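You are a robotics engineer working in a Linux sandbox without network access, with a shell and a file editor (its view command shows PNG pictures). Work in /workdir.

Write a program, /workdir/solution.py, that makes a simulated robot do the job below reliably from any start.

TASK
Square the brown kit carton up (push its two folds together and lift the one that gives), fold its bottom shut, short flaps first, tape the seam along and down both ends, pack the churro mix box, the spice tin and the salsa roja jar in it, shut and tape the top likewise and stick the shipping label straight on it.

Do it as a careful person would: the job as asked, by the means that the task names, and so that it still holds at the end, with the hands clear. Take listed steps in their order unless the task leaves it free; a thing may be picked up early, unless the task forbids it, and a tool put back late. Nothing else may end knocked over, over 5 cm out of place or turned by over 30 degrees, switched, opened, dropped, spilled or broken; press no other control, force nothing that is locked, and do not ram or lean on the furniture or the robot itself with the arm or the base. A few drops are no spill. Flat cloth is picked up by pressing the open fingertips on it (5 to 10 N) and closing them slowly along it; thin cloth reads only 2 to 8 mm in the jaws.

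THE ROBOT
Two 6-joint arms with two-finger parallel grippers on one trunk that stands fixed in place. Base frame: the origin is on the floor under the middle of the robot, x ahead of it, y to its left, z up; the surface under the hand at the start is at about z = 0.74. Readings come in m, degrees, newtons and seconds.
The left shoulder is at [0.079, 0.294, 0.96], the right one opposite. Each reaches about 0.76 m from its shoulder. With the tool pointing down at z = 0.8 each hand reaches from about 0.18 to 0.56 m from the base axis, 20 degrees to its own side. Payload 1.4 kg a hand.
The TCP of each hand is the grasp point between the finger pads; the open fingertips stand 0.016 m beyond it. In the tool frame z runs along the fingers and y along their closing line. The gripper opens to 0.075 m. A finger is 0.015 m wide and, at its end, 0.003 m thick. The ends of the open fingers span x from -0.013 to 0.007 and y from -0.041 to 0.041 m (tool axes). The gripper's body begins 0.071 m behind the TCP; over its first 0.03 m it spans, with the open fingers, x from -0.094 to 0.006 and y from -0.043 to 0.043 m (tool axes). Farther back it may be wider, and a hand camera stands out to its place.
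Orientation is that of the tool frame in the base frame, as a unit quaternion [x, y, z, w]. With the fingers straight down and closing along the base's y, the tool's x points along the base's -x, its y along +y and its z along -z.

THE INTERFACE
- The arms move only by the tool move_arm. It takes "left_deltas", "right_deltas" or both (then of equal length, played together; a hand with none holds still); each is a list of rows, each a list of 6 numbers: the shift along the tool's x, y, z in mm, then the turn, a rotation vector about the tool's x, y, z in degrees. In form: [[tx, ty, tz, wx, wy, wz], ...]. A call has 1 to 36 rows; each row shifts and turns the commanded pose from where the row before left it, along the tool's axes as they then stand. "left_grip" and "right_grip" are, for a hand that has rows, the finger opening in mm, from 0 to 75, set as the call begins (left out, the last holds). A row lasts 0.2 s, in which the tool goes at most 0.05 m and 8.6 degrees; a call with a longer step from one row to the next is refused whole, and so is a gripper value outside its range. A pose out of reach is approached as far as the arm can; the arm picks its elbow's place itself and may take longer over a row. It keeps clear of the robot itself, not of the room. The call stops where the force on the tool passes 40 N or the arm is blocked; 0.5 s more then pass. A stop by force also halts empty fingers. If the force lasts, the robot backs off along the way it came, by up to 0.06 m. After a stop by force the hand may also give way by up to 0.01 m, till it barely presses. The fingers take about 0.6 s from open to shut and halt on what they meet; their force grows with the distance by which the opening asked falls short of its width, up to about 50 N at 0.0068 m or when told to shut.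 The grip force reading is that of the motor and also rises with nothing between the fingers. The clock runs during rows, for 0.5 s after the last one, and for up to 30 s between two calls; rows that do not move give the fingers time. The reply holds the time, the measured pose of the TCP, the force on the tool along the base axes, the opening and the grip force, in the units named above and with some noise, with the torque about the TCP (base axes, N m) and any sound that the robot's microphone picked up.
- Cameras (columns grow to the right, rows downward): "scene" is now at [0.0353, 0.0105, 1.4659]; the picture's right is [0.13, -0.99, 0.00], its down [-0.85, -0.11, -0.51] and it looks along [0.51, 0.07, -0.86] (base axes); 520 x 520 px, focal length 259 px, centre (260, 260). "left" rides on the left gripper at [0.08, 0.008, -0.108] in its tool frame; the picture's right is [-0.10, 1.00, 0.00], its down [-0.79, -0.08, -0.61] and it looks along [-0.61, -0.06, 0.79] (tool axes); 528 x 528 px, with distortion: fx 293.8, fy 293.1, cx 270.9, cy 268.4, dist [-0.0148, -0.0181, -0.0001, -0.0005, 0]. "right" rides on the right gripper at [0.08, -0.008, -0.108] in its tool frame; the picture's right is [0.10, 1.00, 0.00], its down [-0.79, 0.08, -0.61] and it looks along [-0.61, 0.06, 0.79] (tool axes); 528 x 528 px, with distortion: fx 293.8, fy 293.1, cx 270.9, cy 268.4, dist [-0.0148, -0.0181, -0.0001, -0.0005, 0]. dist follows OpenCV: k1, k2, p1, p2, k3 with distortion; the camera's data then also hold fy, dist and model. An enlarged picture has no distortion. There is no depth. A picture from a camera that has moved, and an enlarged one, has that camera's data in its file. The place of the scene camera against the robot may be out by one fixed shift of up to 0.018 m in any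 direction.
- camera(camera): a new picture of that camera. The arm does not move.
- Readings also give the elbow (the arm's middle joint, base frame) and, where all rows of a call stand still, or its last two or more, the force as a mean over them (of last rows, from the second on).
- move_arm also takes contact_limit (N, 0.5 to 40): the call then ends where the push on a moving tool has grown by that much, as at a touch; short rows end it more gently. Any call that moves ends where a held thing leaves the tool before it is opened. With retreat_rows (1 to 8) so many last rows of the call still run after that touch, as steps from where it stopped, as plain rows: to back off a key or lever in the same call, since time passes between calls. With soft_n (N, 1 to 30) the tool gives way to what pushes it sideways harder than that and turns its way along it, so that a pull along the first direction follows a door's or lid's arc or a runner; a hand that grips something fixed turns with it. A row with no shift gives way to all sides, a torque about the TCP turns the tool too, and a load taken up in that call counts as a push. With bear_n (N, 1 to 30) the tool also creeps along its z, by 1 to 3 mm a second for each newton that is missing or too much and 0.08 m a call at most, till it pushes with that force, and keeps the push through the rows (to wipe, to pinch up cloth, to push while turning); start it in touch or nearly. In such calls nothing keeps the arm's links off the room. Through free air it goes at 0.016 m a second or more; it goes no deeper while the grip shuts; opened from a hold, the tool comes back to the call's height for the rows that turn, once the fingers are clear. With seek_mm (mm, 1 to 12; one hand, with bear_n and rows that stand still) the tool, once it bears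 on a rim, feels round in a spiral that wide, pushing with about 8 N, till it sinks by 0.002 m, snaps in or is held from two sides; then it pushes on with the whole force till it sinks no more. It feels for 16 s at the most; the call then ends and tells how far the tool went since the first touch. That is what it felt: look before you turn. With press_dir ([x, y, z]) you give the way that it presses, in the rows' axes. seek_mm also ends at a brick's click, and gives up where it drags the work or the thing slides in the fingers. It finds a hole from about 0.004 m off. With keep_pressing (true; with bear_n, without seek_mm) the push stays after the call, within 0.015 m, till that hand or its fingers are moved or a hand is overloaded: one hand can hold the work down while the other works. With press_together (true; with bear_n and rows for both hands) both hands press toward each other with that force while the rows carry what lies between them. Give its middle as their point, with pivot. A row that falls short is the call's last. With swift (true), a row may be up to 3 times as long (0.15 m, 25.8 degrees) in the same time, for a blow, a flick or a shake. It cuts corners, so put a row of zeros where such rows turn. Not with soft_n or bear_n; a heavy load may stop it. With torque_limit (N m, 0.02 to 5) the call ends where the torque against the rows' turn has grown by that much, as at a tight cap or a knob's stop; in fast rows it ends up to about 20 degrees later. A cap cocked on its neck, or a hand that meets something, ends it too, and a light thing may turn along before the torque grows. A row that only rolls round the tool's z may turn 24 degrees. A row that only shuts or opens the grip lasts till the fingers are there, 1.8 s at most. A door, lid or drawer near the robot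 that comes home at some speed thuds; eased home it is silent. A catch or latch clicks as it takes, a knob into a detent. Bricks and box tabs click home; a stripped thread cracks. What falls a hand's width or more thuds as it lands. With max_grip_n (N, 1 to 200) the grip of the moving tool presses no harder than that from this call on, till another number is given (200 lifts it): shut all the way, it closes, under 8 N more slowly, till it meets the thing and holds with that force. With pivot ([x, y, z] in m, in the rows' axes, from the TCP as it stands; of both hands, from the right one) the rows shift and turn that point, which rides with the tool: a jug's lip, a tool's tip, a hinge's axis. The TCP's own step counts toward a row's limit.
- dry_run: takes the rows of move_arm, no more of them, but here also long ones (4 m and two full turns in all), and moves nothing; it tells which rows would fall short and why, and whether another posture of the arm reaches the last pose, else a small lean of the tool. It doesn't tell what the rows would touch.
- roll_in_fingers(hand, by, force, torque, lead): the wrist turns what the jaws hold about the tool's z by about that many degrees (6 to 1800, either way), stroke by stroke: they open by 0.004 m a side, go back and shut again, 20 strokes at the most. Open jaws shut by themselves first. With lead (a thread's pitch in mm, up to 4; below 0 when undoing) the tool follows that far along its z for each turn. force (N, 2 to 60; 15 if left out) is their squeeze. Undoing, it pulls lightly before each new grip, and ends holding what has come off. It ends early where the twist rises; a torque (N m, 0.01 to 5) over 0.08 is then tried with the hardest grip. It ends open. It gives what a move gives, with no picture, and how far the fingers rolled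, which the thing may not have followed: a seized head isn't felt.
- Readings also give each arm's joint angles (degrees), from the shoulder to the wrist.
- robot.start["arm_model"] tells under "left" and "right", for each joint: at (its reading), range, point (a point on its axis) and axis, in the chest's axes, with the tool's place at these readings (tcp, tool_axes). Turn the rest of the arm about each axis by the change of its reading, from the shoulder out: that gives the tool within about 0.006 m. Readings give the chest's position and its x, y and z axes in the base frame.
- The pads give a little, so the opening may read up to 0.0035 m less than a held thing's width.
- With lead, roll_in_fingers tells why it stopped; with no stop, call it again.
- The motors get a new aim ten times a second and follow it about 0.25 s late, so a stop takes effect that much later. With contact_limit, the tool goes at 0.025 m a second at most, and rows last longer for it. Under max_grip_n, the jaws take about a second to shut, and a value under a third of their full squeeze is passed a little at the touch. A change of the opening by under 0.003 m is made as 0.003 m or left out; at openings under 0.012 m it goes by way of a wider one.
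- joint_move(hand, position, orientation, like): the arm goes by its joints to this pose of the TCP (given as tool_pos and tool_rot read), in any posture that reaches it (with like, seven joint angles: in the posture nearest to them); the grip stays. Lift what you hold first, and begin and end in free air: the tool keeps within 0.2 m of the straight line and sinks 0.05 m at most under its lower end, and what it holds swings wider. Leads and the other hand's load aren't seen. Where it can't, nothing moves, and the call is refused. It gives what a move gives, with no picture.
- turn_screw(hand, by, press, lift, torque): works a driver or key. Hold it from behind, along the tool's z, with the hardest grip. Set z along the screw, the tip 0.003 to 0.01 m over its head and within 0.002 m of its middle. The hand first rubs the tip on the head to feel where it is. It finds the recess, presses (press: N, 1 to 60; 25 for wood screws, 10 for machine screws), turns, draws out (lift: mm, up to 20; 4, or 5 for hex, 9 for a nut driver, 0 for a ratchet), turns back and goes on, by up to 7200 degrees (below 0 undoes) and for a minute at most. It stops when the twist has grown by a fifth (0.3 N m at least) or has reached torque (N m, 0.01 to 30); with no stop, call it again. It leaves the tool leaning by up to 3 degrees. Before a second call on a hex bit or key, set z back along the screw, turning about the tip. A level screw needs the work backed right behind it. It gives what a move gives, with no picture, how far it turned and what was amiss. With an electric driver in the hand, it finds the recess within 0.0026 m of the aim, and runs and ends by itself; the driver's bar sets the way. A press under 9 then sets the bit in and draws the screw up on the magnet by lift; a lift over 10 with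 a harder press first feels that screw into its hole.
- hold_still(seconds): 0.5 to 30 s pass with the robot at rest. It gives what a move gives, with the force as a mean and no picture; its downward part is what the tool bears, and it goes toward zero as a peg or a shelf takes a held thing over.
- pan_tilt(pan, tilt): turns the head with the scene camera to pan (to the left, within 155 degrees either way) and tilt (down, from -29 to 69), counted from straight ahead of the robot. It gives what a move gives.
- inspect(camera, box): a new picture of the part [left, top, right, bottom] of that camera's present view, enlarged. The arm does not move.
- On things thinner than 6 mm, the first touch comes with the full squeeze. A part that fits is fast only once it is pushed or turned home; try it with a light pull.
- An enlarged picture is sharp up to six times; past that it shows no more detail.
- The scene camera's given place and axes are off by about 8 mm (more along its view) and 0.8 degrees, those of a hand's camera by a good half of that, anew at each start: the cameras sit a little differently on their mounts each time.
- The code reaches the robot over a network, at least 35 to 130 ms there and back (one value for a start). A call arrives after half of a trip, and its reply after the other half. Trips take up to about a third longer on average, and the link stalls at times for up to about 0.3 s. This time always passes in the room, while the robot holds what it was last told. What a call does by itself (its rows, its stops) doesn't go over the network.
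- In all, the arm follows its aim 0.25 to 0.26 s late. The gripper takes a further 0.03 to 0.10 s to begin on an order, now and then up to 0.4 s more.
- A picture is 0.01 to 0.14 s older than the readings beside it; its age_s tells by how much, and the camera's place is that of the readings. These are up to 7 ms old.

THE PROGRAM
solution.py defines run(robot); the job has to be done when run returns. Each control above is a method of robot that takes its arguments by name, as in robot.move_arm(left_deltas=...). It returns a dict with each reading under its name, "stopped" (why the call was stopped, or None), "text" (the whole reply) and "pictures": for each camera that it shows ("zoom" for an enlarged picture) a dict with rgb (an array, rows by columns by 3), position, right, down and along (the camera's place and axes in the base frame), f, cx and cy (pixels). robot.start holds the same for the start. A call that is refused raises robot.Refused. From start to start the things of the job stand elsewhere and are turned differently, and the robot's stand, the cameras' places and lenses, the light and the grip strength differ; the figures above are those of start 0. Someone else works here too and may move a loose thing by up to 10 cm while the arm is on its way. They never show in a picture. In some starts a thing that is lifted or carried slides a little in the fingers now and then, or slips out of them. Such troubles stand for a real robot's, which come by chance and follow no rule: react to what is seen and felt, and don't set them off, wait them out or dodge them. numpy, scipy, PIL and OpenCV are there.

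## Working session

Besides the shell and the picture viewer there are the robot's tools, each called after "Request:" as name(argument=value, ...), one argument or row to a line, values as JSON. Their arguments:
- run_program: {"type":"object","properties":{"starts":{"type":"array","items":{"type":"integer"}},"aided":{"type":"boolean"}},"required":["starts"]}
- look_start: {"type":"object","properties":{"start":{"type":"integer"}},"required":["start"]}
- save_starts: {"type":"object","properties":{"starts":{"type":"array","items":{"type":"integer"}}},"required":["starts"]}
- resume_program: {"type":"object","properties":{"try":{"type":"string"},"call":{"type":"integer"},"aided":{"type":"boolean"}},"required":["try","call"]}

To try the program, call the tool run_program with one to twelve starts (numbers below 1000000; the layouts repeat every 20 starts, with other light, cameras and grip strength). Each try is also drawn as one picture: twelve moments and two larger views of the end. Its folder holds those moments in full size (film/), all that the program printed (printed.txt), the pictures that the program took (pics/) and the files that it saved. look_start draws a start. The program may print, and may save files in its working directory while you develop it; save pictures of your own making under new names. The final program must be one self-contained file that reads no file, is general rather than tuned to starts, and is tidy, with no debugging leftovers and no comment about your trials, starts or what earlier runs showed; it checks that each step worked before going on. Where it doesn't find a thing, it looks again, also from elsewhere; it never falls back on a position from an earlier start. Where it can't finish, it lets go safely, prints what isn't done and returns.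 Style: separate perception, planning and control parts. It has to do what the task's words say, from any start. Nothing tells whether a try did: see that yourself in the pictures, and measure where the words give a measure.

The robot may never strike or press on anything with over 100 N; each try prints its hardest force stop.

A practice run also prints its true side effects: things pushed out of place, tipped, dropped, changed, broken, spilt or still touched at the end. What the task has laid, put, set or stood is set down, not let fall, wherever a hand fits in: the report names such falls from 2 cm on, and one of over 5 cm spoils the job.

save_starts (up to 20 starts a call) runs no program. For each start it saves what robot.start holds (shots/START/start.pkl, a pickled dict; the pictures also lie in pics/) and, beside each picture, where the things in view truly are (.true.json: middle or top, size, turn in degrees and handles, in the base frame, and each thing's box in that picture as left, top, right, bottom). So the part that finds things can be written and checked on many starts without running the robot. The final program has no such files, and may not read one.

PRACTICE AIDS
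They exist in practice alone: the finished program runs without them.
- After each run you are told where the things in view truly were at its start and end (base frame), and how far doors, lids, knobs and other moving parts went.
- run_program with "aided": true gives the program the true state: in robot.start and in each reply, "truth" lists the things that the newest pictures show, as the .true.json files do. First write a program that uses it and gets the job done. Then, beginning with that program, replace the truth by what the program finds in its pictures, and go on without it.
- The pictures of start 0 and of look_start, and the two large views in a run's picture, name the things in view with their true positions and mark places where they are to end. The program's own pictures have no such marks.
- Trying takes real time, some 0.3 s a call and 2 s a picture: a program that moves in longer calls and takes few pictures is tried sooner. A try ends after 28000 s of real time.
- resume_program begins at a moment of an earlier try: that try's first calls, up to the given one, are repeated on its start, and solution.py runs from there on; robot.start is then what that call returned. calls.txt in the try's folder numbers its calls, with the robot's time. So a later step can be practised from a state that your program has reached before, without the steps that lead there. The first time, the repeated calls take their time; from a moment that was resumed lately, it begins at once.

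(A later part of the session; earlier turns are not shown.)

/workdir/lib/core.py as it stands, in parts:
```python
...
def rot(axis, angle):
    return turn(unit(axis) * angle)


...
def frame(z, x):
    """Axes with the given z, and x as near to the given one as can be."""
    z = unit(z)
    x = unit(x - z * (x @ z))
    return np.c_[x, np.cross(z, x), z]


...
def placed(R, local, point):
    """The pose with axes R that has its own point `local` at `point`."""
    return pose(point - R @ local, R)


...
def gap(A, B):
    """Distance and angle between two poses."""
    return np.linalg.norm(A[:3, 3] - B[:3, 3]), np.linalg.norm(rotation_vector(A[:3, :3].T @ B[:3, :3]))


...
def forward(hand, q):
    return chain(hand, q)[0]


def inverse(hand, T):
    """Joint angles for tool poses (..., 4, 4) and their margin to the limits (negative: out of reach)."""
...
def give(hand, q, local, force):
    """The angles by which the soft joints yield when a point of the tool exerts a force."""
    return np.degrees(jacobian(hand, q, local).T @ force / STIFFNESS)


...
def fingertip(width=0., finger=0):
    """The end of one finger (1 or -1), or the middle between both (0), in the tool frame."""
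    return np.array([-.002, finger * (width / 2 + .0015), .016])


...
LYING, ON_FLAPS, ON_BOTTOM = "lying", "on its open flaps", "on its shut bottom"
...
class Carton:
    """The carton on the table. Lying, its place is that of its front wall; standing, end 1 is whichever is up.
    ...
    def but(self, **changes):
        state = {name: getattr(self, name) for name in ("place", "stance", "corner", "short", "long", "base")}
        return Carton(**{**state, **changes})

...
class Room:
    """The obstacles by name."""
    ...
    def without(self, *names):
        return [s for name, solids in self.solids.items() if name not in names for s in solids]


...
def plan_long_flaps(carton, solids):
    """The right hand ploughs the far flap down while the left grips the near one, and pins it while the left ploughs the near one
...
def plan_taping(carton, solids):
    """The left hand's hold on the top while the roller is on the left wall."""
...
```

```bash
cd /workdir && grep "shut_long_flaps/expect" runs/051_start[0149]/log.txt | cut -c1-120; cat > dev/m7.py <<'EOF'
import sys;sys.path.insert(0,'lib')
from core import *
np.set_printoptions(precision=1,suppress=True,linewidth=200)
S=Room().without()
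def show(tag,T,F):
    q=inverse(LEFT,T)[0];g=give(LEFT,q,fingertip(),F);d,a=gap(forward(LEFT,q),forward(LEFT,q+g));q2,m=inverse(LEFT,forward(LEFT,q+g))
    print(tag,'q',q,'give',g,'%.0fmm %.0f'%(d*1e3,a),'margin %.0f'%m,'ik',np.abs(q2-q-g).max().round(1))
for lean in (25,45):
    R=rot(Z,-45)@rot(Y,-lean)@frame(-Z,-X);T=placed(R,fingertip(),np.array([.32,-.039,.748]))
    for F in (19,23): show(f'exp {lean} {F}',T,-F*Z)
for place in [(.42,-.165,-82),(.405,-.17,-84),(.44,-.165,-80)]:
    c=Carton(place,ON_FLAPS,short=90);(grip,poses,pushes,sp),s=plan_long_flaps(c,S)
    for T,F in zip(sp,(10,11,13,19)): show(f'spread {F}',T,-F*Z)
    show('hold',plan_taping(c.but(long=90),S)[0],-16*Z)
EOF
python dev/m7.py
```

```text
runs/051_start0/log.txt:[145 249s]  see shut_long_flaps/expect_carton 0.63 on its op [428 -169 -84] c90 [90 90 0 0] err 
runs/051_start0/log.txt:[179 290s]  see shut_long_flaps/expect_carton 0.64 on its op [415 -174 -88] c90 [90 90 50 50] er
runs/051_start0/log.txt:[222 339s]  see shut_long_flaps/expect_carton 0.58 on its op [428 -160 -81] c91 [90 90 50 50] er
runs/051_start1/log.txt:[159 272s]  see shut_long_flaps/expect_carton 0.67 on its op [423 -168 -83] c91 [90 90 0 0] err 
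runs/051_start1/log.txt:[203 328s]  see shut_long_flaps/expect_carton 0.79 on its op [429 -166 -80] c91 [90 90 50 50] er
runs/051_start1/log.txt:[246 380s]  see shut_long_flaps/expect_carton 0.77 on its op [424 -168 -81] c91 [90 90 50 50] er
runs/051_start1/log.txt:[288 434s]  see shut_long_flaps/expect_carton 0.69 on its op [424 -168 -81] c90 [90 90 50 50] er
runs/051_start4/log.txt:[129 215s]  see shut_long_flaps/expect_carton 0.57 on its op [433 -160 -83] c91 [90 90 0 0] err 
runs/051_start4/log.txt:[166 258s]  see shut_long_flaps/expect_carton 0.70 on its op [424 -164 -86] c92 [90 90 50 50] er
runs/051_start4/log.txt:[210 308s]  see shut_long_flaps/expect_carton 0.71 on its op [424 -158 -81] c88 [90 90 50 50] er
runs/051_start9/log.txt:[139 235s]  see shut_long_flaps/expect_carton 0.70 on its op [433 -165 -84] c90 [90 90 0 0] err 
runs/051_start9/log.txt:[174 279s]  see shut_long_flaps/expect_carton 0.55 on its op [428 -164 -79] c92 [90 90 50 50] er
runs/051_start9/log.txt:[213 324s]  see shut_long_flaps/expect_carton 0.70 on its op [426 -174 -85] c92 [90 90 50 50] er
runs/051_start9/log.txt:[257 377s]  see shut_long_flaps/expect_carton 0.78 on its op [424 -166 -82] c92 [90 90 50 50] er
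exp 25 19 q [ 53.3  36.2 111.5   7.6  93.5   7.5] give [ 0.   5.5  3.4  7.6 -0.6 -0. ] 94mm 17 margin 60 ik 0.0
exp 25 23 q [ 53.3  36.2 111.5   7.6  93.5   7.5] give [ 0.   6.7  4.1  9.2 -0.7 -0. ] 113mm 20 margin 59 ik 0.0
exp 45 19 q [ 54.8  32.3 134.1 -30.9  96.9   6.9] give [ 0.   5.5  3.6 16.3 -1.3 -0. ] 136mm 25 margin 37 ik 0.0
exp 45 23 q [ 54.8  32.3 134.1 -30.9  96.9   6.9] give [ 0.   6.7  4.4 19.7 -1.6 -0. ] 163mm 31 margin 37 ik 0.0
spread 10 q [46.8 39.8 64.5 46.5 79.1 10.5] give [ 0.   3.6  2.4  5.   2.1 -0.6] 60mm 11 margin 37 ik 0.0
spread 11 q [ 50.6  37.5  68.   44.7  80.9 -31.2] give [0.  4.  2.7 6.1 0.4 0.4] 69mm 13 margin 37 ik 0.0
spread 13 q [ 48.3  41.   61.5  48.1  79.8 -33.2] give [0.  4.9 3.2 7.1 0.6 0.4] 82mm 15 margin 33 ik 0.0
spread 19 q [ 45.9  47.3  50.3  57.4  72.9 -32.3] give [0.  7.1 4.4 8.2 3.2 0. ] 106mm 20 margin 22 ik 0.0
hold q [53.7 27.5 91.7 16.1 95.7 36.3] give [ 0.   6.   4.6 14.4  0.4 -1.4] 135mm 25 margin 57 ik 0.0
spread 10 q [48.1 38.6 66.5 45.8 78.7  9.9] give [ 0.   3.6  2.4  4.9  2.1 -0.6] 60mm 11 margin 37 ik 0.0
spread 11 q [ 51.9  36.3  70.   44.1  80.6 -31.8] give [0.  4.  2.7 6.1 0.4 0.4] 68mm 13 margin 38 ik 0.0
spread 13 q [ 49.6  39.7  63.7  47.4  79.5 -33.8] give [0.  4.8 3.2 7.1 0.7 0.4] 81mm 15 margin 34 ik 0.0
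spread 19 q [ 47.2  45.8  52.9  56.5  72.6 -32.9] give [0.  7.  4.4 8.2 3.2 0. ] 105mm 20 margin 23 ik 0.0
hold q [55.4 26.4 93.3 15.7 97.  37.6] give [ 0.   5.9  4.6 14.4  0.2 -1.4] 134mm 25 margin 58 ik 0.0
spread 10 q [43.5 26.2 98.7  4.2 75.3 20.9] give [ 0.   3.7  2.9  9.5  2.2 -1. ] 89mm 16 margin 73 ik 0.0
spread 11 q [ 47.1  25.1  98.7   5.5  77.1 -20.4] give [ 0.   4.1  3.2 10.9  1.1  0.4] 100mm 18 margin 72 ik 0.0
spread 13 q [ 44.4  26.8  95.4   7.6  75.  -22.2] give [ 0.   4.9  3.8 12.7  1.5  0.4] 118mm 22 margin 68 ik 0.0
spread 19 q [ 42.3  29.8  89.7  13.9  69.1 -18.7] give [ 0.   7.2  5.4 16.7  3.9 -0. ] 157mm 30 margin 57 ik 0.0
hold q [ 54.9  30.4  87.   27.1  83.2 -99. ] give [ 0.   6.1  4.6 14.3 -1.5  2.3] 138mm 25 margin 21 ik 0.0
```

```bash
cd /workdir; ls; wc -l src/*.py
```

```text
build.sh
dd
dev
dry.py
lg
lib
m.png
m2.png
mk.sh
mont.py
pics
runs
shots
solution.py
src
start0
t0.py
tr
tt
   119 src/00_geometry.py
   123 src/10_arm.py
   122 src/20_things.py
   293 src/30_vision.py
   119 src/35_find.py
   114 src/40_calibration.py
   172 src/50_room.py
   126 src/52_handling.py
   403 src/54_carton.py
   125 src/56_packing.py
    85 src/58_places.py
   256 src/60_rig.py
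   211 src/70_bench.py
    60 src/75_roller.py
   558 src/80_job.py
    16 src/90_run.py
  2902 total
```

```bash
cd /workdir; cat src/60_rig.py
```

```text
# ======================================================================================
# Control: the robot, moved in true (calibrated) poses
# ======================================================================================

ROW_TIME, ROW_SHIFT, ROW_TURN, ROWS_A_CALL = .2, .048, 8.2, 36
OVERREACH = np.array([.125, 24])  # a command much farther from the tool than this counts as a blocked arm


class Stopped(Failure):
    """The robot ended a move early."""


class Load:
    """What a hand carries: its name, its pose in the tool frame, its weight and where that acts."""

    def __init__(self, name, T, weight=0., middle=(0, 0, 0)):
        self.name, self.T, self.weight, self.middle = name, T, weight, apply(T, middle)


class Rig:
    def __init__(self, robot, room):
        self.robot, self.room, self.calibration = robot, room, Calibration()
        self.reply, self.read_poses, self.readings, self.widths = {}, {}, {}, {}
        self.read(robot.start)
        self.commanded = dict(self.read_poses)
        self.aims = {hand: Aim(self.tool(hand)) for hand in HANDS}
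        self.openings = dict(self.widths)
        self.loads = {hand: None for hand in HANDS}
        self.routes = {hand: [] for hand in HANDS}
        self.scene = robot.start["pictures"]["scene"]

    def read(self, reply):
        self.reply = reply
        for hand in HANDS:
            self.read_poses[hand] = pose(reply[hand + "_tool_pos"], Rotation.from_quat(reply[hand + "_tool_rot"]).as_matrix())
            self.readings[hand] = np.delete(reply[hand + "_joint angles"], 2)
            exact = inverse(hand, self.read_poses[hand])[0]
            if np.abs(exact - self.readings[hand]).max() < .5:
                self.readings[hand] = exact
            self.widths[hand] = reply[hand + "_gripper_width"]

    def angles(self, hand):
        return self.readings[hand] + self.calibration.offsets[hand]

    def tool(self, hand):
        return forward(hand, self.angles(hand))

    def balls(self, hand, width=None):
        load = self.loads[hand]
        carried = thing_balls(load.name, load.T) if load else NO_BALLS
        return np.vstack([hand_balls(self.widths[hand] if width is None else width), carried])

    def body(self, hand):
        return arm_balls(hand, self.angles(hand), self.balls(hand))

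    def recalibrate(self, calibration):
        self.calibration = calibration
        self.aims = {hand: Aim(self.tool(hand)) for hand in HANDS}

    def command_for(self, hand, q, aim=None):
        """The pose to command so that the arm comes to rest at the true angles q."""
        ahead = q - self.calibration.offsets[hand]
        if self.loads[hand]:
            ahead = ahead + give(hand, q, self.loads[hand].middle, self.loads[hand].weight * Z)
        if aim is not None and aim.force.any():
            yielding = give(hand, q, aim.at, aim.force)
            ahead = ahead + yielding / max(1, *gap(*forward(hand, np.array([q, q + yielding]))) / OVERREACH)
        return forward(hand, np.clip(ahead, LIMITS[:, 0] + .5, LIMITS[:, 1] - .5))

    def send(self, commands, openings=None, **options):
        """Plays lists of commanded poses, one per row."""
        count = max(len(poses) for poses in commands.values())
        for first in range(0, count, ROWS_A_CALL):
            call = dict(options)
            for hand, poses in commands.items():
                rows = []
                for k in range(first, min(count, first + ROWS_A_CALL)):
                    target = poses[min(k, len(poses) - 1)]
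                    step = inv(self.commanded[hand]) @ target
                    rows.append(np.r_[1000 * step[:3, 3], rotation_vector(step[:3, :3])].tolist())
                    self.commanded[hand] = target
                call[hand + "_deltas"] = rows
                if first == 0 and hand in (openings or {}):
                    self.openings[hand] = openings[hand]
                    call[hand + "_grip"] = 1000 * float(openings[hand])
            self.read(self.robot.move_arm(**call))
            stop = self.reply["stopped"]
            if stop:
                self.commanded = dict(self.read_poses)
                self.aims = {hand: Aim(self.tool(hand)) for hand in HANDS}
                raise Stopped(stop)

    def stroke(self, paths, speed=.12, turning=35, openings=None, wait=0., **options):
        """Takes the hands through their lists of aims or poses, in step and in straight lines."""
        paths = {hand: [a if isinstance(a, Aim) else Aim(a) for a in path] for hand, path in paths.items()}
        commands = {hand: [] for hand in paths}
        last, aims = dict(self.commanded), dict(self.aims)

        def command(hand, aim):
            return self.command_for(hand, reaching(hand, aim.T), aim)

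        for k in range(max(len(path) for path in paths.values())):
            goals = {hand: path[min(k, len(path) - 1)] for hand, path in paths.items()}
            ends = {hand: command(hand, aim) for hand, aim in goals.items()}
            spans = np.array([gap(last[hand], ends[hand]) for hand in paths]).max(0)
            count = max(1, int(np.ceil((spans / [speed, turning]).max() / ROW_TIME - .1)))
            for hand in paths:
                drift = inv(command(hand, aims[hand])) @ last[hand]
                for t in np.arange(1, count + 1) / count:
                    commands[hand].append(command(hand, aims[hand].toward(goals[hand], t)) @ between(drift, np.eye(4), t))
            last.update(ends)
            aims.update(goals)
        self.aims = aims
        rest = round(wait / ROW_TIME)
        self.send(self.paced({hand: poses + poses[-1:] * rest for hand, poses in commands.items()}), openings, **options)

    def paced(self, commands, factor=1):
        """Splits the rows that are too long."""
        result = {hand: [] for hand in commands}
        last = dict(self.commanded)
        for poses in zip(*commands.values()):
            spans = np.array([gap(last[hand], T) for hand, T in zip(commands, poses)]).max(0)
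            count = int((spans / [ROW_SHIFT, ROW_TURN]).max() / factor) + 1
            for hand, T in zip(commands, poses):
                result[hand] += [between(last[hand], T, (k + 1) / count) for k in range(count)]
                last[hand] = T
        return result

    def grip(self, openings, wait=.4, **options):
        self.send({hand: [self.commanded[hand]] * max(1, round(wait / ROW_TIME)) for hand in openings}, openings, **options)

    def pause(self, seconds):
        while seconds > .4:
            self.read(self.robot.hold_still(seconds=min(seconds, 30.)))
            seconds -= 30

    def travel(self, goals, openings=None):
        """Brings the hands to their poses through free air, together where they can."""
        changes = {hand: width for hand, width in (openings or {}).items() if abs(width - self.openings[hand]) > .001}
        if changes:
            self.grip(changes, .2, max_grip_n=200)
        solids = self.room.without()
        balls = {hand: self.balls(hand, changes.get(hand)) for hand in HANDS}
        targets = {hand: reaching(hand, T) for hand, T in goals.items()}
        for order in itertools.permutations(goals):
            at, routes = {hand: self.angles(hand) for hand in HANDS}, {}
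            try:
                for hand in order:
                    other = arm_balls(OTHER[hand], at[OTHER[hand]], balls[OTHER[hand]])
                    routes[hand] = find_route(hand, at[hand], targets[hand], balls[hand], solids, other, self.routes[hand])
                    at[hand] = targets[hand]
                break
            except Failure:
                if order[-1] == next(iter(goals)):
                    raise
        self.routes.update(routes)
        pace = 1 if any(self.loads[hand] for hand in goals) else 2
        rows = {hand: self.timed(hand, route, pace) for hand, route in routes.items()}
        if len(rows) == 2:
            first, second = order
            for delay in range(len(rows[first]) + 1):
                timing = {first: rows[first], second: rows[second][:1] * delay + rows[second]}
                count = max(len(q) for q in timing.values())
                timing = {hand: np.array(q + q[-1:] * (count - len(q))) for hand, q in timing.items()}
                if apart(*(arm_balls(hand, timing[hand], balls[hand]) for hand in HANDS)).min() > .03:
                    break
            rows = timing
        commands = {hand: [self.command_for(hand, q) for q in angles[1:]] for hand, angles in rows.items()}
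        self.aims.update({hand: Aim(T) for hand, T in goals.items()})
        self.send(self.paced(commands, pace), **({"swift": True} if pace > 1 else {}))
        for hand, T in goals.items():
            if (np.array(gap(self.tool(hand), T)) > np.array([.007, 2.5]) * (2 if self.loads[hand] else 1)).any():
                self.restate(hand)

    def restate(self, hand):
        """Gives the commanded pose outright; rows only add to it, and the robot loses it at every stop."""
        T = self.commanded[hand]
        with contextlib.suppress(self.robot.Refused):
            self.read(self.robot.joint_move(hand=hand, position=T[:3, 3].tolist(), like=list(self.reply[hand + "_joint angles"]),
                                            orientation=Rotation.from_matrix(T[:3, :3]).as_quat().tolist()))

    @staticmethod
    def timed(hand, route, pace):
        """The joint angles at each row of a route, slower around its corners."""
        rows = [route[0]]
        for a, b in zip(route, route[1:]):
            tools = forward(hand, np.linspace(a, b, 9))
            span = max((np.array(gap(p, q)) / [ROW_SHIFT, ROW_TURN]).max() for p, q in zip(tools, tools[1:])) * 8.3
            steps = np.ones(int(span / pace) + 1 + (pace > 1))
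            steps[[0, -1]] = 1 / pace
            rows += [a + (b - a) * t for t in np.cumsum(steps) / steps.sum()]
        return rows

    def settle(self, *hands, within=.002):
        """Moves hands that stand in free air by what they still lack to their aims."""
        commands = {}
        for hand in hands:
            lack = self.aims[hand].T @ inv(self.tool(hand))
            distance, angle = gap(self.aims[hand].T, self.tool(hand))
            if distance > within or angle > 1.5:
                commands[hand] = [lack @ self.commanded[hand]]
        if commands:
            self.send(self.paced(commands))

    def holds(self, hand):
        """Whether the jaws are still as far apart as their load keeps them."""
        load = self.loads[hand]
        return load is not None and (load.name == LABEL or abs(self.widths[hand] - gripped_width(load.name)) < .007)

    def idle(self, hand):
        return self.loads[hand] is None and not self.aims[hand].force.any()

    def lag(self, hand):
        """From where the aimed point of the tool is to where it should be."""
        aim = self.aims[hand]
        return apply(aim.T, aim.at) - apply(self.tool(hand), aim.at)

    def exerted(self, hand):
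        """The force that the aimed point of the tool exerts, judged by the yielding of the joints."""
        aim = self.aims[hand]
        return aim.force + np.linalg.solve(compliance(hand, self.angles(hand), aim.at), self.lag(hand))

    def heard(self, sound):
        return any(sound in line.partition("heard:")[2] for line in self.reply["text"].splitlines())

    def force_for(self, hand, shift):
        """The force that takes the aimed point of the tool most of this way against a steady resistance."""
        return np.linalg.solve(compliance(hand, self.angles(hand), self.aims[hand].at) + .001 * np.eye(3), shift)

    def face_table(self):
        """Turns the head, where the scene camera rides on it, to the middle of the table."""
        if "head pan, tilt" in self.robot.start:
            self.read(self.robot.pan_tilt(pan=-15, tilt=57))
            self.scene = self.robot.camera(camera="scene")["pictures"]["scene"]

    def view(self, camera, around=None, bare=()):
        """A new view; the scene camera's is enlarged to the given points. What a bare hand holds is not masked."""
        if around is None:
            picture = self.robot.camera(camera=camera)["pictures"][camera]
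        else:
            whole = View("scene", self.scene, picture_pose(self.scene) @ self.calibration.errors["scene"])
            uv, size = whole.project(around), np.array(whole.rgb.shape[1::-1])
            low, high = np.clip(uv.min(0), 0, size - 60), np.clip(uv.max(0), 60, size)
            picture = self.robot.inspect(camera="scene", box=[int(c) for c in (*low, *high)])["pictures"]["zoom"]
        view = View(camera, picture, picture_pose(picture))
        view.readings = dict(self.readings)
        view.mount = view.T if camera == "scene" else inv(self.read_poses[camera]) @ view.T
        view.T = self.calibration.camera_pose(view)
        for hand in HANDS:
            view.hide(*(arm_balls(hand, self.angles(hand), hand_balls(self.widths[hand])) if hand in bare else self.body(hand)))
        if camera == "scene" and np.linalg.norm(view.T[:2, 3]) > .2:
            view.hide(np.linspace([0, 0, .6], [0, 0, 1.45], 30), np.full(30, .035))
            view.hide(np.array([[.03, y, 1.47] for y in (-.05, 0, .05)]), np.full(3, .06))
        return view
```

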